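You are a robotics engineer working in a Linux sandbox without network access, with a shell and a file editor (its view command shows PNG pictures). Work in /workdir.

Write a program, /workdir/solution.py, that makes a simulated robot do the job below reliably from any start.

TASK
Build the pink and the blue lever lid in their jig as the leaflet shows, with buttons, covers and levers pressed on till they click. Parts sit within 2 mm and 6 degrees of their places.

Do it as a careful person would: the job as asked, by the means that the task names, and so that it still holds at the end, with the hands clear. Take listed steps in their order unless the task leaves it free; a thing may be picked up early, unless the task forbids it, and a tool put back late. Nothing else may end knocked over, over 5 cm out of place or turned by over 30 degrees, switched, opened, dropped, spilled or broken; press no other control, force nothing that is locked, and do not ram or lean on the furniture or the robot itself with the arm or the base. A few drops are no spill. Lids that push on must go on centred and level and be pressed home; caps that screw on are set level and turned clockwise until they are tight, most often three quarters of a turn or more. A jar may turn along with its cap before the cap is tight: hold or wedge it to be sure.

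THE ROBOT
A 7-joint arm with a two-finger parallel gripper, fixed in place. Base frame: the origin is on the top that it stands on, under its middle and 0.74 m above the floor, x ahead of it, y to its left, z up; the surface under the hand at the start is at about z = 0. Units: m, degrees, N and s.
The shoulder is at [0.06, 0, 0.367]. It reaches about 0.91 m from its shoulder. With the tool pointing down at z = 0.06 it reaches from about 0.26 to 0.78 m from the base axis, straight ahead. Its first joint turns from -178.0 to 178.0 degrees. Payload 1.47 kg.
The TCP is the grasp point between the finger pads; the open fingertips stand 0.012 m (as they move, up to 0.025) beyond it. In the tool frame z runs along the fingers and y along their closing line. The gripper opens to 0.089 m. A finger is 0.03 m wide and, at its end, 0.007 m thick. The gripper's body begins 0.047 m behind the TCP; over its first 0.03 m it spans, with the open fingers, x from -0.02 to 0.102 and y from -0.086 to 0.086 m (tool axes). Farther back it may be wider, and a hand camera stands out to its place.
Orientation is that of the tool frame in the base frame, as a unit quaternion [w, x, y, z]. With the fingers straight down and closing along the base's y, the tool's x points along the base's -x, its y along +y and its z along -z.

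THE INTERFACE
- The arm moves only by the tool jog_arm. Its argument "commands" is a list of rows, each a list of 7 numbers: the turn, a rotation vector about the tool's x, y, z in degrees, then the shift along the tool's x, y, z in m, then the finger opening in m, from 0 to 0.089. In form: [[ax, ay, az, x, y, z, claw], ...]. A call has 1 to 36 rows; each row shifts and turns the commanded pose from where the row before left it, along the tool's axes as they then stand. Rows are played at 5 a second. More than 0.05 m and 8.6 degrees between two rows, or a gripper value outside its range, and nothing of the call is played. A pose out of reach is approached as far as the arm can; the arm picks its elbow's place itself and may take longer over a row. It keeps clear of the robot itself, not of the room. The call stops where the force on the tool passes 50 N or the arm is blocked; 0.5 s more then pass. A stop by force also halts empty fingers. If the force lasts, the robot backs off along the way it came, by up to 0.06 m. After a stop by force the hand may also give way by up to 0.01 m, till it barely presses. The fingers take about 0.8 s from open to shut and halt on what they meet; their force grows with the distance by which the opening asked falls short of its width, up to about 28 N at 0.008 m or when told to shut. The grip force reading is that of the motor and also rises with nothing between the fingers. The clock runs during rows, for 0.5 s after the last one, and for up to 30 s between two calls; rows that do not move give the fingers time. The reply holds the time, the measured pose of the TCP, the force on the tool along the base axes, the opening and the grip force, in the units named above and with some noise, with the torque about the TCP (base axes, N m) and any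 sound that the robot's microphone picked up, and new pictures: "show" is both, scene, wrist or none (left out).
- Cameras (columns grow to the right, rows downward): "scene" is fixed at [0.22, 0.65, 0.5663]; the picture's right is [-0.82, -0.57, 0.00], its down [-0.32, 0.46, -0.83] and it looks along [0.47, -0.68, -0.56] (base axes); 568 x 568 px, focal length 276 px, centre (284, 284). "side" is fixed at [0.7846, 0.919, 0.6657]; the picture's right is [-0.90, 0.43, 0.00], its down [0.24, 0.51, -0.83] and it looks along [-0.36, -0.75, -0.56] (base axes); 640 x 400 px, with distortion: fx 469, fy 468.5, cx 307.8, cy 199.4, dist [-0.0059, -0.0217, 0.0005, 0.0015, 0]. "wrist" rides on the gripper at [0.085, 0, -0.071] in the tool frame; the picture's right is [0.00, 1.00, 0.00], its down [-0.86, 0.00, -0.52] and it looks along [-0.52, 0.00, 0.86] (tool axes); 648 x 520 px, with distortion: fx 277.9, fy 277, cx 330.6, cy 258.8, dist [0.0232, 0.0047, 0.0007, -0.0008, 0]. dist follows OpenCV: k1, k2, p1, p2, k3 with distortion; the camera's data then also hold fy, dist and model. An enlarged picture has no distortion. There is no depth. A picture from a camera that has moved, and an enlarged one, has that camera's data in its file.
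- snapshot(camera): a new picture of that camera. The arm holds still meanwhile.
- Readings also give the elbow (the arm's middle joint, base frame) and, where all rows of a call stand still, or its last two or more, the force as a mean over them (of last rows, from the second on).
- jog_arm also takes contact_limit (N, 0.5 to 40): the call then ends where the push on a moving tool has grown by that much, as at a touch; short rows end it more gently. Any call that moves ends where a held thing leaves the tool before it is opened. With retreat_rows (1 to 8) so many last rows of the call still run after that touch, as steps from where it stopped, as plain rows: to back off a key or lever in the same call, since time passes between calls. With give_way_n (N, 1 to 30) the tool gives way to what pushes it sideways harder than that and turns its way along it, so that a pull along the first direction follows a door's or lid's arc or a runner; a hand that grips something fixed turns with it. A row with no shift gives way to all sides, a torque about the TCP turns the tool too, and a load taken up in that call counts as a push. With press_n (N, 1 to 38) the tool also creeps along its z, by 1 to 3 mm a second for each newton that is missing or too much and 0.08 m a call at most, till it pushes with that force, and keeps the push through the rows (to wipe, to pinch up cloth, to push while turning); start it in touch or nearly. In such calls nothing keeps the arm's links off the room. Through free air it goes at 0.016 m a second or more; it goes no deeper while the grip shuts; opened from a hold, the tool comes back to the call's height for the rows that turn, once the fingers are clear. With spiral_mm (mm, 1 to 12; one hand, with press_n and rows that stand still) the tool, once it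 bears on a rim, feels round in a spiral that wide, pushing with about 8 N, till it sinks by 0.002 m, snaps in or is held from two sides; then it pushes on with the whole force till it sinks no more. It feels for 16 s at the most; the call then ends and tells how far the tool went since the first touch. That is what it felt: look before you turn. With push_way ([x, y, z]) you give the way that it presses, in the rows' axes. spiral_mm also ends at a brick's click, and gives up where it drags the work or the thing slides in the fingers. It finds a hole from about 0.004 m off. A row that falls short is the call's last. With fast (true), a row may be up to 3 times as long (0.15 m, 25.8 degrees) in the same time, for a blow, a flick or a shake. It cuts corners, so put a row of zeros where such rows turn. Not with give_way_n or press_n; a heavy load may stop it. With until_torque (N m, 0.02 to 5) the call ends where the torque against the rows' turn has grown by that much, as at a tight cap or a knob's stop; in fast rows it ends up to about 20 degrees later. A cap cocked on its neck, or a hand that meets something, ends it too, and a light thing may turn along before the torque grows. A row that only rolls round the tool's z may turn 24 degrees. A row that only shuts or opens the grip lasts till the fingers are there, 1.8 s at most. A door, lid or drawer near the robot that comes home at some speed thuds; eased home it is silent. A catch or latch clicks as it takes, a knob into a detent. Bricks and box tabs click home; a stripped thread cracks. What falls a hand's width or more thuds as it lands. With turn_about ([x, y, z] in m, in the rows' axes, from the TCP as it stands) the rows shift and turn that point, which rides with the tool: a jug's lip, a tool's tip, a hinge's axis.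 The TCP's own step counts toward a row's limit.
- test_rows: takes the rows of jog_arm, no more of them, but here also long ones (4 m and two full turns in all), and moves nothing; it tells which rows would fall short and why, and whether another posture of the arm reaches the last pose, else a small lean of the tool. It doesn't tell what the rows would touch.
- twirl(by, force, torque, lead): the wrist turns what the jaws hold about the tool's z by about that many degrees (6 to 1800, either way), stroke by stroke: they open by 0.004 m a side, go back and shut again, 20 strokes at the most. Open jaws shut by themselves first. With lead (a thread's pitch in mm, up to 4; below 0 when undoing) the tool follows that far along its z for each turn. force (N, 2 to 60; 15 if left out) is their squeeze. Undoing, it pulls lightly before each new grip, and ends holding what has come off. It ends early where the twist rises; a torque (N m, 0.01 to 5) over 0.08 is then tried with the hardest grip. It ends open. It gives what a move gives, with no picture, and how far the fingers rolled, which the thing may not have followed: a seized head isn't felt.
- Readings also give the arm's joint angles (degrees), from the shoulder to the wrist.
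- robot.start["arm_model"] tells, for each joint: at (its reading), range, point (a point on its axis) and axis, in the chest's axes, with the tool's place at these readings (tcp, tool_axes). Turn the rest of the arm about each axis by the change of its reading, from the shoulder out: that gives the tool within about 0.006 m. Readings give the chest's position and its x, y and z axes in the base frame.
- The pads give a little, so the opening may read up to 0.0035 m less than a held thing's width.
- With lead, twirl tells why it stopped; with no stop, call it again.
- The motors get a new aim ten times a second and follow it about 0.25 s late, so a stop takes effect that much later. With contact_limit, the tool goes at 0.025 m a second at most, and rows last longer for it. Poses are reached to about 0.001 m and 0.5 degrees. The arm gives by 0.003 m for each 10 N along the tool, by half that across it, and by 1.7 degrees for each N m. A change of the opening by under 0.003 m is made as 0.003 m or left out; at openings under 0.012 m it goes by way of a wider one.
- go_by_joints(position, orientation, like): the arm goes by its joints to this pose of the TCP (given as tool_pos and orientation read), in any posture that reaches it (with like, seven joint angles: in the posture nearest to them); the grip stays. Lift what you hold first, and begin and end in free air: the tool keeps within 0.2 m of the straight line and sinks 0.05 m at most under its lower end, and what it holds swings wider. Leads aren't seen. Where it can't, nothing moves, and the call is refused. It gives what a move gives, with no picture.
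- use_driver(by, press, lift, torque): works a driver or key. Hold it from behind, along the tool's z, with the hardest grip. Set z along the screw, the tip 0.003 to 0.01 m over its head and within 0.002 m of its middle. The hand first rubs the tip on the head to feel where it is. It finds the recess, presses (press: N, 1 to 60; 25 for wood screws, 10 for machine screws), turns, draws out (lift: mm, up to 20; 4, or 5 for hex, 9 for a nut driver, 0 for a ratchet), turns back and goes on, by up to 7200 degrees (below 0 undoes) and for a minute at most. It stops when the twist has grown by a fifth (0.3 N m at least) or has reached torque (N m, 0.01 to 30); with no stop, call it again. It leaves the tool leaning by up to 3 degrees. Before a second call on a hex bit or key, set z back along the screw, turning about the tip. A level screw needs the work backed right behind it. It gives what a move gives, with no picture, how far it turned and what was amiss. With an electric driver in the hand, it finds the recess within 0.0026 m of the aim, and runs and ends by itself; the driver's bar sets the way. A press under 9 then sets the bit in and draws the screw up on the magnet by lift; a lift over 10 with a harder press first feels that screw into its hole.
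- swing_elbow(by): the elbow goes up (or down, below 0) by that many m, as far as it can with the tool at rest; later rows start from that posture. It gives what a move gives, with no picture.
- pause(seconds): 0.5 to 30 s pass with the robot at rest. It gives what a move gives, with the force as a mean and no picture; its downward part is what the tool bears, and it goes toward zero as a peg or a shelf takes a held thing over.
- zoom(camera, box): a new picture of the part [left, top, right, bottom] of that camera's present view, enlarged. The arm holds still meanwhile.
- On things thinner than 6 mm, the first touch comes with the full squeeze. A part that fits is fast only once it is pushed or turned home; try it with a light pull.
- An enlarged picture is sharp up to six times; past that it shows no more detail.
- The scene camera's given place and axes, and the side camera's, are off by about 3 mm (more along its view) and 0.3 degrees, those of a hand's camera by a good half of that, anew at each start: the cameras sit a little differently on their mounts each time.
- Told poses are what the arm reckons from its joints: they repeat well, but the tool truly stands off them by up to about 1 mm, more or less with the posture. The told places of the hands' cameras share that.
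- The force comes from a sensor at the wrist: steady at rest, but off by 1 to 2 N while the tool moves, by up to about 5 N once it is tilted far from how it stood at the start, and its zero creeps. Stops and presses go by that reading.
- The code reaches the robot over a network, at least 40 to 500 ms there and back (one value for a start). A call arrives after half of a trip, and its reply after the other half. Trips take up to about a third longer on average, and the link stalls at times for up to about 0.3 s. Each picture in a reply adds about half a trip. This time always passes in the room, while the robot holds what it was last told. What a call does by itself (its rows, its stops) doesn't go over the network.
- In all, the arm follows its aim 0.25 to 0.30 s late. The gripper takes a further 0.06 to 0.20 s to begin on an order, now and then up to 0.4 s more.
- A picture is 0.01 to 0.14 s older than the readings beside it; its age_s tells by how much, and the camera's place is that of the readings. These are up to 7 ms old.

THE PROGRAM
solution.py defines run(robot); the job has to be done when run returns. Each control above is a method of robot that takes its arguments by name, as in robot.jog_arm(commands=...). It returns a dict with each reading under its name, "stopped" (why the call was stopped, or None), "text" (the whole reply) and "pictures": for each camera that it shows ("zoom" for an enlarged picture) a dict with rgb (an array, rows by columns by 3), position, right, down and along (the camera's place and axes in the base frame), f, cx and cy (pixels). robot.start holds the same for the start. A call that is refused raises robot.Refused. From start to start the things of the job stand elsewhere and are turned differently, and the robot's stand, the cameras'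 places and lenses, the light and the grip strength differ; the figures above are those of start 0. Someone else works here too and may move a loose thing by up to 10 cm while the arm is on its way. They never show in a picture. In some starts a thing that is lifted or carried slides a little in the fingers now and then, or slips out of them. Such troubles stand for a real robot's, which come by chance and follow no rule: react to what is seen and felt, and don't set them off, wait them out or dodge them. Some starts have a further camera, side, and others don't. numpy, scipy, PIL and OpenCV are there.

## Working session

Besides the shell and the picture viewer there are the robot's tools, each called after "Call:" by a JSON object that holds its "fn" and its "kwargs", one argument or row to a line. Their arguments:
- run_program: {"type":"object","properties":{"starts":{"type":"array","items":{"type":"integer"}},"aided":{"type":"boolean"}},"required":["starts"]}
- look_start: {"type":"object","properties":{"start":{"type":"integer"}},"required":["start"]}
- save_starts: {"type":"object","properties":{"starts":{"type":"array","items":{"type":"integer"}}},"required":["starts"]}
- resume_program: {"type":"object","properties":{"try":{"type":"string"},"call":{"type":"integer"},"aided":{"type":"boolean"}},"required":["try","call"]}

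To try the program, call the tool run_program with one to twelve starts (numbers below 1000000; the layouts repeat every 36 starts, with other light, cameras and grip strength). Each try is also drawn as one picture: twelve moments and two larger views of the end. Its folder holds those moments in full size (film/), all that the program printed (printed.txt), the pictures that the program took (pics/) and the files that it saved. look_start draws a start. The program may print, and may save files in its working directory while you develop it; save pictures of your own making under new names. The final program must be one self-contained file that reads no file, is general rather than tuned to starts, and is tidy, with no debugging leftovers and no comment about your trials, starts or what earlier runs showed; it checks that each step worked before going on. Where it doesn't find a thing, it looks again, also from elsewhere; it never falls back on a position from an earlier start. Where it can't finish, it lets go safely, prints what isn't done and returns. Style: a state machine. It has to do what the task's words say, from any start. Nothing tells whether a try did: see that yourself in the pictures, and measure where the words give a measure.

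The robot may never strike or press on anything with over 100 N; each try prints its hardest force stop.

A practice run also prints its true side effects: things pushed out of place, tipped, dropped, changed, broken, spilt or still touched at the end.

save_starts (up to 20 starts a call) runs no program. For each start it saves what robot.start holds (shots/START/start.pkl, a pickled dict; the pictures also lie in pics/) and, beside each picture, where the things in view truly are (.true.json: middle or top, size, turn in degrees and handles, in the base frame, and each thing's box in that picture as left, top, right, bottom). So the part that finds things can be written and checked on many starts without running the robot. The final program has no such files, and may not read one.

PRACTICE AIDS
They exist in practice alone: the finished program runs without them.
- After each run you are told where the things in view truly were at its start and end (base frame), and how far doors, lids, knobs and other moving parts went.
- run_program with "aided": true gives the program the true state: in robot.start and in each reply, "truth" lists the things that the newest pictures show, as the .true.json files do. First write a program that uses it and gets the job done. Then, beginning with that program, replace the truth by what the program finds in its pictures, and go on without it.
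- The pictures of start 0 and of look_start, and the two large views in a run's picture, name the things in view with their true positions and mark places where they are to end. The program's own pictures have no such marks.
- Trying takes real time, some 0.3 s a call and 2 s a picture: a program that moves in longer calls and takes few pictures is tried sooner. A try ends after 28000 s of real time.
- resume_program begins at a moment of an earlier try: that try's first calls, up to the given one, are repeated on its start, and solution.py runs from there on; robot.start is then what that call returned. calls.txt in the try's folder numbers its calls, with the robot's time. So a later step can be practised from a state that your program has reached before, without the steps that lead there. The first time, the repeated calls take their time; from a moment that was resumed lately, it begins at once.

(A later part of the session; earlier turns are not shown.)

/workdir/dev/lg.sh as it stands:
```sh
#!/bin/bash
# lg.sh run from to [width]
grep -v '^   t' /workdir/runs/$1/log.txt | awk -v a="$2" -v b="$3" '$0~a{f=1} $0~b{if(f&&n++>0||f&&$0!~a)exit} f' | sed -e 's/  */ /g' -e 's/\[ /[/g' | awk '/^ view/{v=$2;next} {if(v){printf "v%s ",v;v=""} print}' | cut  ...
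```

```bash
cd /workdir/dev; ./lg.sh 032_start28 'STATE choose seal pink' 'STATE give_up' 175 | head -32; ./lg.sh 032_start3 'STATE choose spring pink' 'STATE choose cover' 150 | grep -E "plan|way|DROP|TROUBLE|grasped|insert |seated|lies|follow" | uniq | cut -c1-130 | head -70
```

```text
STATE choose seal pink 269 s call 230
plan seal [597.1 143.3 0. 0. 0. 0. ] [14.9 555.9 29.4 -0. 0. -4.9] open 28 cost 0.1 True
STATE approach seal pink 269 s call 230
v36  seen seal orange [598.3 144.4 0. 0. 0. 0. ] (775, 0.95, 1.0, 0.61) w4.0; doubts [557. 201.]
plan seal [598.3 144.4 0. 0. 0. 0. ] [15. 557.3 29.4 -0. 0. -5. ] open 28 cost 0.0 True
STATE grasp seal pink 275 s call 235
grasped 13.2 [-0. -0.3 0.3 -0.1 0.1 -0.2]
STATE carry seal pink 280 s call 239
DROP move [559.9 132.2 89.5]
TROUBLE dropped on purpose
STATE recover seal pink 282 s call 241
STATE set_down seal pink 282 s call 242
 way Turnover(lean=np.float64(0.10394118619704229), roll=0, tilt=0, cost=0)
v37  seen seal orange [542.3 107.7 11. 0. 180. 0. ] (471, 0.95, 0.59, 0.69) w0.8; doubts [520. 124.]
STATE choose seal pink 288 s call 252
plan seal [542.3 107.7 11. 0. 180. 0. ] [13.7 489.4 32.6 -50.2 -24.8 -63.7] open 48 cost 39.5 False
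STATE approach seal pink 290 s call 252
v38  seen seal orange [541. 108.7 11. 0. 180. 0. ] (877, 0.94, 1.0, 0.71) w4.0; doubts [498. 112.]
plan seal [541. 108.7 11. 0. 180. 0. ] [13.8 488.3 32.6 -50.3 -24.7 -63.8] open 48 cost 38.5 False
STATE grasp seal pink 295 s call 257
grasped 16.8 [0.5 -0.1 0.7 -0.1 -0. -0. ]
TROUBLE the fingers did not close on it
STATE recover seal pink 299 s call 262
STATE choose seal pink 300 s call 263
plan seal [541. 108.7 11. 0. 180. 0. ] [13.7 493.6 33.7 -49.9 3.2 -93.7] open 48 cost 42.8 False
STATE approach seal pink 301 s call 263
v39  seen seal orange [542. 108.6 11. 0. 180. 0. ] (892, 0.94, 1.0, 0.64) w4.0; doubts [499. 112.]
plan seal [542. 108.6 11. 0. 180. 0. ] [13.7 494.6 33.7 -49.9 3.2 -93.7] open 48 cost 42.0 False
STATE grasp seal pink 305 s call 268
grasped 16.400000000000002 [-0. -0.6 -0.2 -0.1 0.1 -0.1]
TROUBLE the fingers did not close on it
STATE recover seal pink 311 s call 273
plan spring [278.2 43.1 0. -0. -0. -150. ] [11.2 222.4 30.9 -0. 0. -71.2] open 26.5 cost 0.0 True
plan spring [278.5 42.7 -0. -0. -0. -120. ] [11. 222.6 30.9 -0. 0. -71. ] open 26.5 cost 0.0 True
grasped 13.0 [-0.7 -0.2 0.4 -0.1 0.1 0. ]
DROP no tip
DROP tip [317.8 40.6 90.6]
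TROUBLE dropped on purpose
 way Turnover(lean=np.int64(0), roll=0, tilt=np.int64(0), cost=np.float64(0.0002051842881957235))
 follow [347.8 156.6 -2.2 0.1 0.1 -121.6] 0.02
plan spring [622.8 141.1 0. 0. 0. 150. ] [14.1 580.3 30.9 0. 0. -94.1] open 26.5 cost 0.0 True
plan spring [622.4 139.9 -0. 0. 0. 180. ] [14. 579.6 30.9 0. 0. -94. ] open 26.5 cost 0.0 True
grasped 12.200000000000001 [-0.4 -0.1 -0.1 -0. 0.2 -0.2]
STATE insert spring pink 357 s call 324
insert 0 height 39.3 off [0.1 0. 6. 0.2 0.2 -140.2]
v49 seated [0.5 -0.2 0.1 0.1 0.1 -0. ] 0.56 102
plan spring [254.1 -39.4 5.8 -16.7 94.8 61.9] [-8.8 203.5 31. -23.9 14.5 58.8] open 26.5 cost 30.7 False
plan spring [253.2 -40.2 5.8 -16.7 94.8 61.9] [-9. 202.8 31. -24. 14.4 59. ] open 26.5 cost 28.8 False
grasped 13.0 [0.7 0.2 -0.5 0. -0.2 -0. ]
 way Turnover(lean=np.int64(51), roll=0, tilt=np.int64(0), cost=np.float64(12.699778397888862))
plan spring [407.9 226. 5.8 -67.2 -61.6 -27.4] [35.8 418.2 28.4 -55. 10.5 -100.8] open 26.5 cost 18.1 False
plan spring [407.4 225.8 5.8 -67.2 -61.6 -27.4] [35.8 417.7 28.4 -55. 10.5 -100.8] open 26.5 cost 18.1 False
grasped 13.0 [0.6 -0.3 0.5 -0.2 -0.1 0.1]
 way Turnover(lean=np.int64(-18), roll=0, tilt=np.int64(0), cost=np.float64(6.250036316701391))
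plan spring [374.8 302. 0. 0. 0. 150. ] [43.8 436.3 30.9 0. 0. -123.8] open 26.5 cost 0.4 True
plan spring [374.7 301.3 -0. -0. -0. -150. ] [43.8 435.7 30.9 0. 0. -123.8] open 26.5 cost 0.1 True
grasped 13.0 [0.1 -0.4 -0.3 0.2 0. 0. ]
DROP tip [378.6 260.7 90.7]
TROUBLE dropped on purpose
 way Turnover(lean=np.int64(0), roll=0, tilt=np.int64(0), cost=np.float64(0.0004102661421770658))
 follow [370. 260.5 -2. -0.3 -0.1 -119.9] 0.03
plan spring [372.5 345. 0. 0. 0. 90. ] [47.8 465.5 30.9 -0. 0. -77.8] open 26.5 cost 0.0 True
plan spring [371.5 336.2 5.8 0. 127.3 127.3] [48.7 472.3 29.5 -33. 37.6 -138.7] open 26.5 cost 22.6 False
plan spring [371.8 336. 5.8 -29.6 110.4 110.4] [48.7 472.3 29.5 -33. 37.6 -138.7] open 26.5 cost 21.2 False
grasped 13.0 [0.1 0.2 -0.2 0.1 0. 0.1]
 way Turnover(lean=np.int64(-25), roll=0, tilt=np.int64(0), cost=np.float64(7.559442298133229))
plan spring [373.9 386.9 0. 0. 0. 150. ] [50.9 498.2 30.9 -0. 0. -0.9] open 26.5 cost 0.0 True
plan spring [373.8 386.4 -0. 0. 0. 0. ] [50.9 497.7 30.9 -0. 0. -0.9] open 26.5 cost 0.0 True
grasped 11.9 [-0.3 0.4 0.4 -0.1 0.2 -0.1]
STATE insert spring blue 503 s call 460
insert 0 height 39.2 off [-0.2 -0.2 5.9 0.1 0.1 -9.9]
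v64 seated [0.2 0.4 0. -0.2 0. 0. ] 0.52 101
plan button [844.9 64.1 0. 0. 0. 0. ] [5.1 783. 32.7 -34.5 -28.9 -50.1] open 21 cost 24.8 False
plan button [844.9 63.4 0. 0. 0. 0. ] [5.2 781.5 29.6 -41.8 -31.8 -52.7] open 28 cost 21.6 False
grasped 13.700000000000001 [-0. 0. 0.3 0.2 -0.2 0. ]
 way Turnover(lean=np.int64(52), roll=0, tilt=np.int64(0), cost=np.float64(0.05357677684946454))
plan button [644.2 107. 0. 0. 0. 0. ] [10.4 593.9 27.4 0. 0. -90.4] open 28 cost 0.8 True
plan button [644.5 106.9 -0. 0. 0. 0. ] [10.4 594.2 27.4 0. 0. -90.4] open 28 cost 0.0 True
grasped 13.700000000000001 [-0.3 -0.8 0.6 0. -0. 0. ]
DROP tip [606.3 95.1 86.7]
TROUBLE dropped on purpose
 way Turnover(lean=np.int64(0), roll=0, tilt=np.int64(0), cost=np.float64(0.0))
 follow [602.2 109.4 -2. -0. -0. 1.6] 0.04
plan button [341.2 -413.6 0. 0. 0. 0. ] [-55.8 500.1 27.4 0. 0. -94.2] open 28 cost 0.0 True
plan button [340.6 -414.3 0. 0. 0. 0. ] [-55.9 500.4 27.4 0. 0. -94.1] open 28 cost 0.0 True
grasped 14.0 [-0.4 0. 0.5 0. -0.1 -0.1]
STATE insert button pink 588 s call 536
insert 0 height 50.7 off [-0.2 0.4 0.7 -0.3 -0. 110. ]
v71 seated [-0.5 0.8 0.2 -0. -0. -0. ] 0.66 87
plan button [651.5 157.2 0. 0. 0. 0. ] [14.9 612. 27.4 -0. 0. -4.9] open 28 cost 0.1 True
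v77  lies [651.6 157.2 0. 0. 0. 0. ] 0.76; [652.1 157.1 11. 0. 180. -0. ] 0.59;
plan button [651.6 157.2 0. 0. 0. 0. ] [14.9 612.2 27.4 -0. 0. -4.9] open 28 cost 0.0 True
grasped 14.0 [0.3 0. -0.4 0. -0. 0. ]
DROP tip [615.9 139.3 88.2]
TROUBLE dropped on purpose
 way Turnover(lean=np.int64(0), roll=0, tilt=np.int64(0), cost=np.float64(0.0))
 follow [622.5 130.8 -1.7 0.2 0.1 -86.9] 0.04
plan button [702. 177. 7. 62.9 73.2 -62.9] [14.5 664.8 34.7 39.8 -4.1 84.2] open 21 cost 40.7 False
plan button [701.6 177. 7. 62.1 73.6 -62.1] [14.5 664.6 34.7 39.9 -3.3 85.2] open 21 cost 38.2 False
grasped 13.0 [1.3 -0. -0.2 0. -0.2 -0. ]
TROUBLE the arm stopped in row 2: the held thing left the tool; the commanded pose is now the measured one
plan button [666.2 186.2 7. -51.6 78.8 51.6] [17.3 635.9 31.8 -10.6 9.1 49.2] open 28 cost 37.4 False
```

```bash
cd /workdir/dev; wc -l src/*.py; cat src/a_geometry.py src/b_things.py
```

```text
   209 src/a_geometry.py
   134 src/b_things.py
   231 src/c_vision.py
   218 src/d_arm.py
   244 src/e_finding.py
   151 src/f_moving.py
   140 src/g_scouting.py
   218 src/h_holding.py
   418 src/i_job.py
  1963 total
"""Builds the pink and the blue lever lid in their jig.

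Lengths are in millimetres and angles in degrees; poses are 4 x 4 matrices.
The program finds leaflet, jig and parts by fitting their shapes to pictures,
and works through the leaflet's steps with the state machine in class Job.
"""
from collections import namedtuple
from dataclasses import dataclass, field, replace
from functools import cached_property, lru_cache
from itertools import islice, product

import cv2
import numpy as np
from scipy.spatial.transform import Rotation

# ---------------------------------------------------------------- geometry

X, Y, Z = np.eye(3)
SAME = np.eye(4)
inverse = np.linalg.inv
norm = np.linalg.norm


def frame(at=(0, 0, 0), turn=(0, 0, 0)):
    """The pose at a place, turned by a rotation vector."""
    pose = np.eye(4)
    pose[:3, :3] = cv2.Rodrigues(np.radians(np.array(turn, float)))[0]
    pose[:3, 3] = at
    return pose


def turned(axis, angle):
    return frame(turn=axis * angle)


def moved(pose, points):
    """The points, given in the axes of the pose, in the axes that the pose is given in."""
    return np.asarray(points) @ pose[:3, :3].T + pose[:3, 3]


def place_of(pose):
    return pose[..., :3, 3]


def turn_of(pose):
    return Rotation.from_matrix(pose[..., :3, :3]).as_rotvec(degrees=True)


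def heading_of(vector):
    return np.degrees(np.arctan2(vector[..., 1], vector[..., 0]))


def tilt_of(pose):
    return np.degrees(np.arccos(np.clip(pose[2, 2], -1, 1)))


def wrapped(angle):
    return (angle + 180) % 360 - 180


def unit(vectors):
    return vectors / np.maximum(norm(vectors, axis=-1, keepdims=True), 1e-9)


def swing(start, end):
    """The shortest turn that takes one direction to another, as a rotation vector."""
    axis = np.cross(start, end)
    return unit(axis) * np.degrees(np.arctan2(norm(axis), np.dot(start, end)))


def compass(angles):
    """Level unit vectors with these headings."""
    angles = np.radians(angles)
    return np.stack([np.cos(angles), np.sin(angles), np.zeros_like(angles)], -1)


def spaced(start, end, step):
    """Evenly spaced points between two ends, without the ends."""
    start, end = np.array(start, float), np.array(end, float)
    count = max(1, round(norm(end - start) / step))
    return start + np.outer((np.arange(count) + 0.5) / count, end - start)


def strokes(pairs, step):
    """Rows of (point, tangent) along straight lines."""
    rows = [np.empty((0, 6))]
    for start, end in pairs:
        points = spaced(start, end, step)
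        rows.append(np.c_[points, np.tile(unit(np.subtract(end, start)), (len(points), 1))])
    return np.vstack(rows)


# ------------------------------------------------------------------ shapes

class Round:
    """A cylinder, or with another radius at its top a cone, about an upright axis."""

    def __init__(self, radius, bottom, top, top_radius=None, x=0, cut=False):
        self.radii = (radius, top_radius or radius)
        self.heights = (bottom, top)
        self.axis = X * x
        self.cut = cut
        rim = compass(np.arange(0, 360, 15))
        self.corners = np.vstack([self.axis + rim * r + Z * z for r, z in zip(self.radii, self.heights)])

    def distance(self, points):
        z = points[..., 2]
        wall = np.hypot(points[..., 0] - self.axis[0], points[..., 1]) - np.interp(z, self.heights, self.radii)
        return np.maximum(wall, np.maximum(self.heights[0] - z, z - self.heights[1]))

    def edges(self, step):
        rows = []
        for radius, z in zip(self.radii, self.heights):
            angles = np.linspace(0, 360, max(16, round(2 * np.pi * radius / step)), endpoint=False)
            rows.append(np.c_[self.axis + compass(angles) * radius + Z * z, compass(angles + 90)])
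        return np.vstack(rows)

    def limbs(self, eye, step):
        """The two lines along which the wall turns away from the eye."""
        toward = eye - self.axis
        if self.cut or self.radii[0] != self.radii[1] or norm(toward[:2]) <= self.radii[0]:
            return strokes([], step)
        aside = np.degrees(np.arccos(self.radii[0] / norm(toward[:2])))
        feet = self.axis + compass(heading_of(toward) + np.array([aside, -aside])) * self.radii[0]
        return strokes([(foot + Z * self.heights[0], foot + Z * self.heights[1]) for foot in feet], step)


class Prism:
    """A convex anticlockwise outline between two heights, all of it set in a pose."""

    def __init__(self, outline, bottom, top, pose=SAME, cut=False):
        flat = np.c_[outline, np.zeros(len(outline))]
        self.corners = moved(pose, np.vstack([flat + Z * bottom, flat + Z * top]))
        outward = np.vstack([unit(np.cross(np.roll(flat, -1, 0) - flat, Z)), -Z, Z])
        self.normals = outward @ pose[:3, :3].T
        self.offsets = (self.corners @ self.normals.T).max(0)
        self.cut = cut

    def distance(self, points):
        return (points @ self.normals.T - self.offsets).max(-1)

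    def edges(self, step):
        low, high = np.split(self.corners, 2)
        return strokes([*zip(low, np.roll(low, 1, 0)), *zip(high, np.roll(high, 1, 0)), *zip(low, high)], step)

    def limbs(self, eye, step):
        return strokes([], step)


def box(x, y, z, cut=False):
    x, y = sorted(x), sorted(y)
    return Prism([(x[0], y[0]), (x[1], y[0]), (x[1], y[1]), (x[0], y[1])], *z, cut=cut)


class Shape:
    """Pieces that are added or cut away in their order, and marks: further lines to be seen."""

    def __init__(self, pieces, step=1.5, marks=None):
        self.pieces, self.step = pieces, step
        self.marks = strokes([], step) if marks is None else marks
        self.solids = [piece.corners for piece in pieces if not piece.cut]
        self.corners = np.vstack(self.solids)
        self.bounds = box(*zip(self.corners.min(0), self.corners.max(0)))
        self.middle = self.bounds.corners.mean(0)
        self.radius = norm(self.corners - self.middle, axis=1).max()

    def distance(self, points):
        """About how far the points are outside the shape; below zero inside."""
        result = np.full(points.shape[:-1], np.inf)
        for piece in self.pieces:
            distance = piece.distance(points)
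            result = np.maximum(result, -distance) if piece.cut else np.minimum(result, distance)
        return result

    def filled(self, lines):
        """The share of a small ring round each line's point that lies in the material."""
        first = unit(np.cross(lines[:, 3:], [0.31, 0.53, 0.79]))
        second = np.cross(lines[:, 3:], first)
        ring = 0.2 * compass(np.arange(0, 360, 12))
        points = lines[:, None, :3] + ring[:, :1] * first[:, None] + ring[:, 1:2] * second[:, None]
        return (self.distance(points) < 0).mean(1)

    @cached_property
    def edges(self):
        lines = np.vstack([piece.edges(self.step) for piece in self.pieces])
        lines = lines[np.unique(lines[:, :3].round(2) + 0.0, axis=0, return_index=True)[1]]
        share = self.filled(lines)
        creased = (abs(share - 0.5) > 0.08) & (abs(share - 0.5) < 0.45)
        return np.vstack([lines[creased], self.marks])

    def lines(self, eye):
        limbs = np.vstack([piece.limbs(eye, self.step) for piece in self.pieces])
        return np.vstack([self.edges, limbs[abs(self.filled(limbs) - 0.5) < 0.1]])

    def hides(self, points, eye):
        """Which of the points the shape hides from the eye (all in the shape's axes)."""
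        rays = unit(eye - points)
        nearest = ((self.middle - points) * rays).sum(1)
        travelled = np.maximum(nearest - self.radius, 0.6)
        hidden = np.zeros(len(points), bool)
        active = np.flatnonzero(norm(points + rays * nearest[:, None] - self.middle, axis=1) < self.radius)
        while len(active):
            distance = self.distance(points[active] + rays[active] * travelled[active, None])
            hidden[active] = distance < -0.12
            travelled[active] += np.maximum(distance, 0.5)
            active = active[~hidden[active] & (travelled[active] < nearest[active] + self.radius)]
        return hidden


def label_marks(x):
    corners = [(x - 25, 39, 12.2), (x + 25, 39, 12.2), (x + 25, 53, 12.2), (x - 25, 53, 12.2)]
    return strokes(zip(corners, np.roll(corners, 1, 0)), 3)


def nest_pieces(x):
    return [Round(36, 11, 26, x=x), Round(26.2, 20, 60, x=x, cut=True), Round(26.2, 24.5, 26, 27.7, x=x, cut=True),
            Round(18.2, 12, 60, x=x, cut=True), Round(18.2, 19, 20, 19.2, x=x, cut=True)]


JIG = Shape([box((-99, 99), (-44, 54), (0, 12)), box((-123, 123), (-12, 12), (0, 4)), *nest_pieces(55), *nest_pieces(-55)], 3,
            np.vstack([label_marks(55), label_marks(-55)]))

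VALVE = Shape([Round(17.5, 0, 3.3), Round(3.5, 3.3, 45), Round(3.5, 45, 46, 2.5)])
SEAL = Shape([Round(17, 0, 3), Round(7, 3, 11), Round(3.9, 0, 11, cut=True)])
STOPPER = Shape([Round(21.5, 0, 4, 25.5), Round(25.5, 4, 23), Round(25.5, 23, 24, 24.5), Round(22.4, 13.3, 60, cut=True),
                 Round(3.9, 0, 13.3, cut=True), Round(12.5, 0, 9, cut=True)], 2)
BUTTON = Shape([Round(7, 0, 10), Round(7, 10, 11, 2), Round(3.8, 0, 8, cut=True)], 1)
COVER = Shape([Round(30, 0, 26.8), Prism([(14.4, -7.6), (29, -7.6), (33.9, 0), (29, 7.6), (14.4, 7.6)], 18, 26.8),
               Round(30, 0, 18), box((-29, 14.4), (-7.6, 7.6), (18, 26.8), cut=True),
               box((-31, -28), (-7.6, 7.6), (18, 28), cut=True), Round(9, 15, 18, cut=True),
               Round(26, 0, 15, cut=True)], 2)
SLOT_ENDS = Shape([box((-40, 40), (-7, 7), (17, 28)), box((-12, 12), (-8, 8), (16, 29), cut=True)])
LEVER = Shape([box((-12.5, 33), (-7, 7), (0.4, 3.6)), box((29.2, 33), (-7, 7), (-5, 0.4)),
               Prism([(-12.5, -8.9), (-12.5, 8.9), (-28.4, 8.9), (-31.5, 7.6), (-32.8, 4.5), (-32.8, -4.5),
                      (-31.5, -7.6), (-28.4, -8.9)], 0.7, 8.5)])
SPRING = Shape([Round(5.8, 0, 15.7), Round(4.7, 0, 15.7, cut=True)], 0.8)
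TURNS = np.linspace(0, 6, 150)
COIL = 5.1 * compass(360 * TURNS) + np.outer(np.interp(TURNS, (0, 1, 5, 6), (0.4, 1.65, 14.55, 15.8)), Z)
REST = Shape([box((-24.7, 24.7), (-15.5, 15.5), (0, 4)), box((-24.7, 24.7), (-4.7, 4.7), (4, 17.5))], 2)
LEAFLET = Shape([Prism([(-56, 264), (92, 0), (95, 0), (-54, 266)], -210, 210, frame(turn=np.full(3, 120 / np.sqrt(3)))),
                 box((-210, 210), (-97, 93), (0, 2))], 10)
WALLS = Shape([box((-900, 900), (-300, -105), (0, 1200)), box((-900, -650), (-105, 1200), (0, 1200)),
               box((650, 900), (-105, 1200), (0, 1200))])
BENCH = box((-620, 620), (-85, 660), (-10, 10))
TABLE = Shape([box((-1500, 1500), (-1500, 1500), (-100, 0))])
POLE = Shape([Round(32, 100, 1000)], 10)
STAND = Shape([box((-138, 139), (-131, 217), (69, 103)), Round(110, 0, 69), Round(63, 103, 290, x=60),
               Round(100, 290, 440, x=60)], 10)


@dataclass(eq=False)
class Kind:
    """A kind of thing: its colours, and the turns from upright in which it can lie on the bench."""
    name: str
    shape: Shape
    colours: tuple
    lies: tuple = ((0, 0, 0),)
    is_round: bool = True

    @property
    def rolls(self):
        return self.is_round and any(0 < lie[1] < 180 for lie in self.lies)


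KINDS = {kind.name: kind for kind in (
    Kind("valve", VALVE, ("pale",), ((0, 0, 0), (0, 108, 0))),
    Kind("seal", SEAL, ("orange",), ((0, 0, 0), (0, 180, 0))),
    Kind("stopper", STOPPER, ("pink", "blue"), ((0, 0, 0), (0, 90, 0), (0, 180, 0))),
    Kind("spring", SPRING, ("wire",), ((0, 0, 0), (0, 90, 0))),
    Kind("button", BUTTON, ("red",), ((0, 0, 0), (0, 90, 0), (0, 180, 0))),
    Kind("cover", COVER, ("pink", "blue"), ((0, 0, 0), (0, -90, 0), (0, 180, 0)), False),
    Kind("lever", LEVER, ("pale",), ((0, -5, 0), (90, 0, 0), (-90, 0, 0), (179.7, 0, -10)), False),
    Kind("rest", REST, ("black",), is_round=False))}
JIG_KIND = Kind("jig", JIG, ("grey",), is_round=False)


@dataclass(eq=False)
class Thing:
    """Something in the room. The margin is the distance to keep from it, the weight how well it was seen.

    Its rivals are other ways to lie that fit the picture nearly as well.
    """
    name: str
    shape: Shape
    pose: np.ndarray
    margin: float = 1.5
    colour: str = ""
    weight: float = 0
    examined: bool = False
    tints: list = field(default_factory=list)
    rivals: list = field(default_factory=list)

    @property
    def middle(self):
        return moved(self.pose, self.shape.middle)

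    @property
    def corners(self):
        return moved(self.pose, self.shape.corners)

    def stands_over(self, point):
        footprint = cv2.convexHull(np.float32(self.corners[:, :2]))
        return cv2.pointPolygonTest(footprint, (float(point[0]), float(point[1])), True) > -3

    def overlaps(self, other):
        """Whether two sightings cannot both be true; a part may well lie on a rest."""
        alike = (self.name == "rest") == (other.name == "rest")
        return alike and (self.stands_over(other.middle) or other.stands_over(self.middle))


def fingertip(gap):
    """How far the fingertips stand beyond the TCP at this opening."""
    return 12 + 55 * (np.sqrt(1 - (0.6448 - (89 - gap) / 110) ** 2) - 0.7644)


def hand_boxes(gap):
    """The hand as ranges of x, y and z in the tool's axes: first the two blades, then the rest."""
    half, tip = gap / 2, fingertip(gap)
    fingers = [((-x, x), sorted((side * (half + inner), side * (half + outer))), (tip - back, tip - front))
               for x, inner, outer, front, back in ((15, 0, 7, 0, 42), (9, 7, 12.5, 14, 42), (15, 3, 17, 42, 56),
                                                    (17, 3, 32, 55, 72))
               for side in (1, -1)]
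    reach = 50 + 0.41 * gap
    return fingers + [((-21, 21), (-reach, reach), (-80, -47)), ((-38, 38), (-55, 55), (-150, -80)),
                      ((62, 104), (-22, 22), (-102, -52)), ((38, 80), (-15, 15), (-150, -95)),
                      ((-78, -38), (-28, 28), (-155, -85))]


@lru_cache(None)
def hand_shape(gap):
    return Shape([box(*ranges) for ranges in hand_boxes(gap)[:9]], 5)


@lru_cache(None)
def hand_balls(gap):
    """Rows of (x, y, z, radius) that cover the hand's surface."""
    rows = []
    for number, ranges in enumerate(hand_boxes(gap)):
        step, radius = (5, 0) if number < 4 else (9, 1.5) if number < 8 else (18, 4)
        grid = np.array(list(product(*(np.linspace(a, b, int(np.ceil((b - a) / step)) + 1) for a, b in ranges))))
        skin = grid[box(*ranges).distance(grid) > -0.01]
        rows.append(np.c_[skin, np.full(len(skin), radius)])
    return np.vstack(rows)
```

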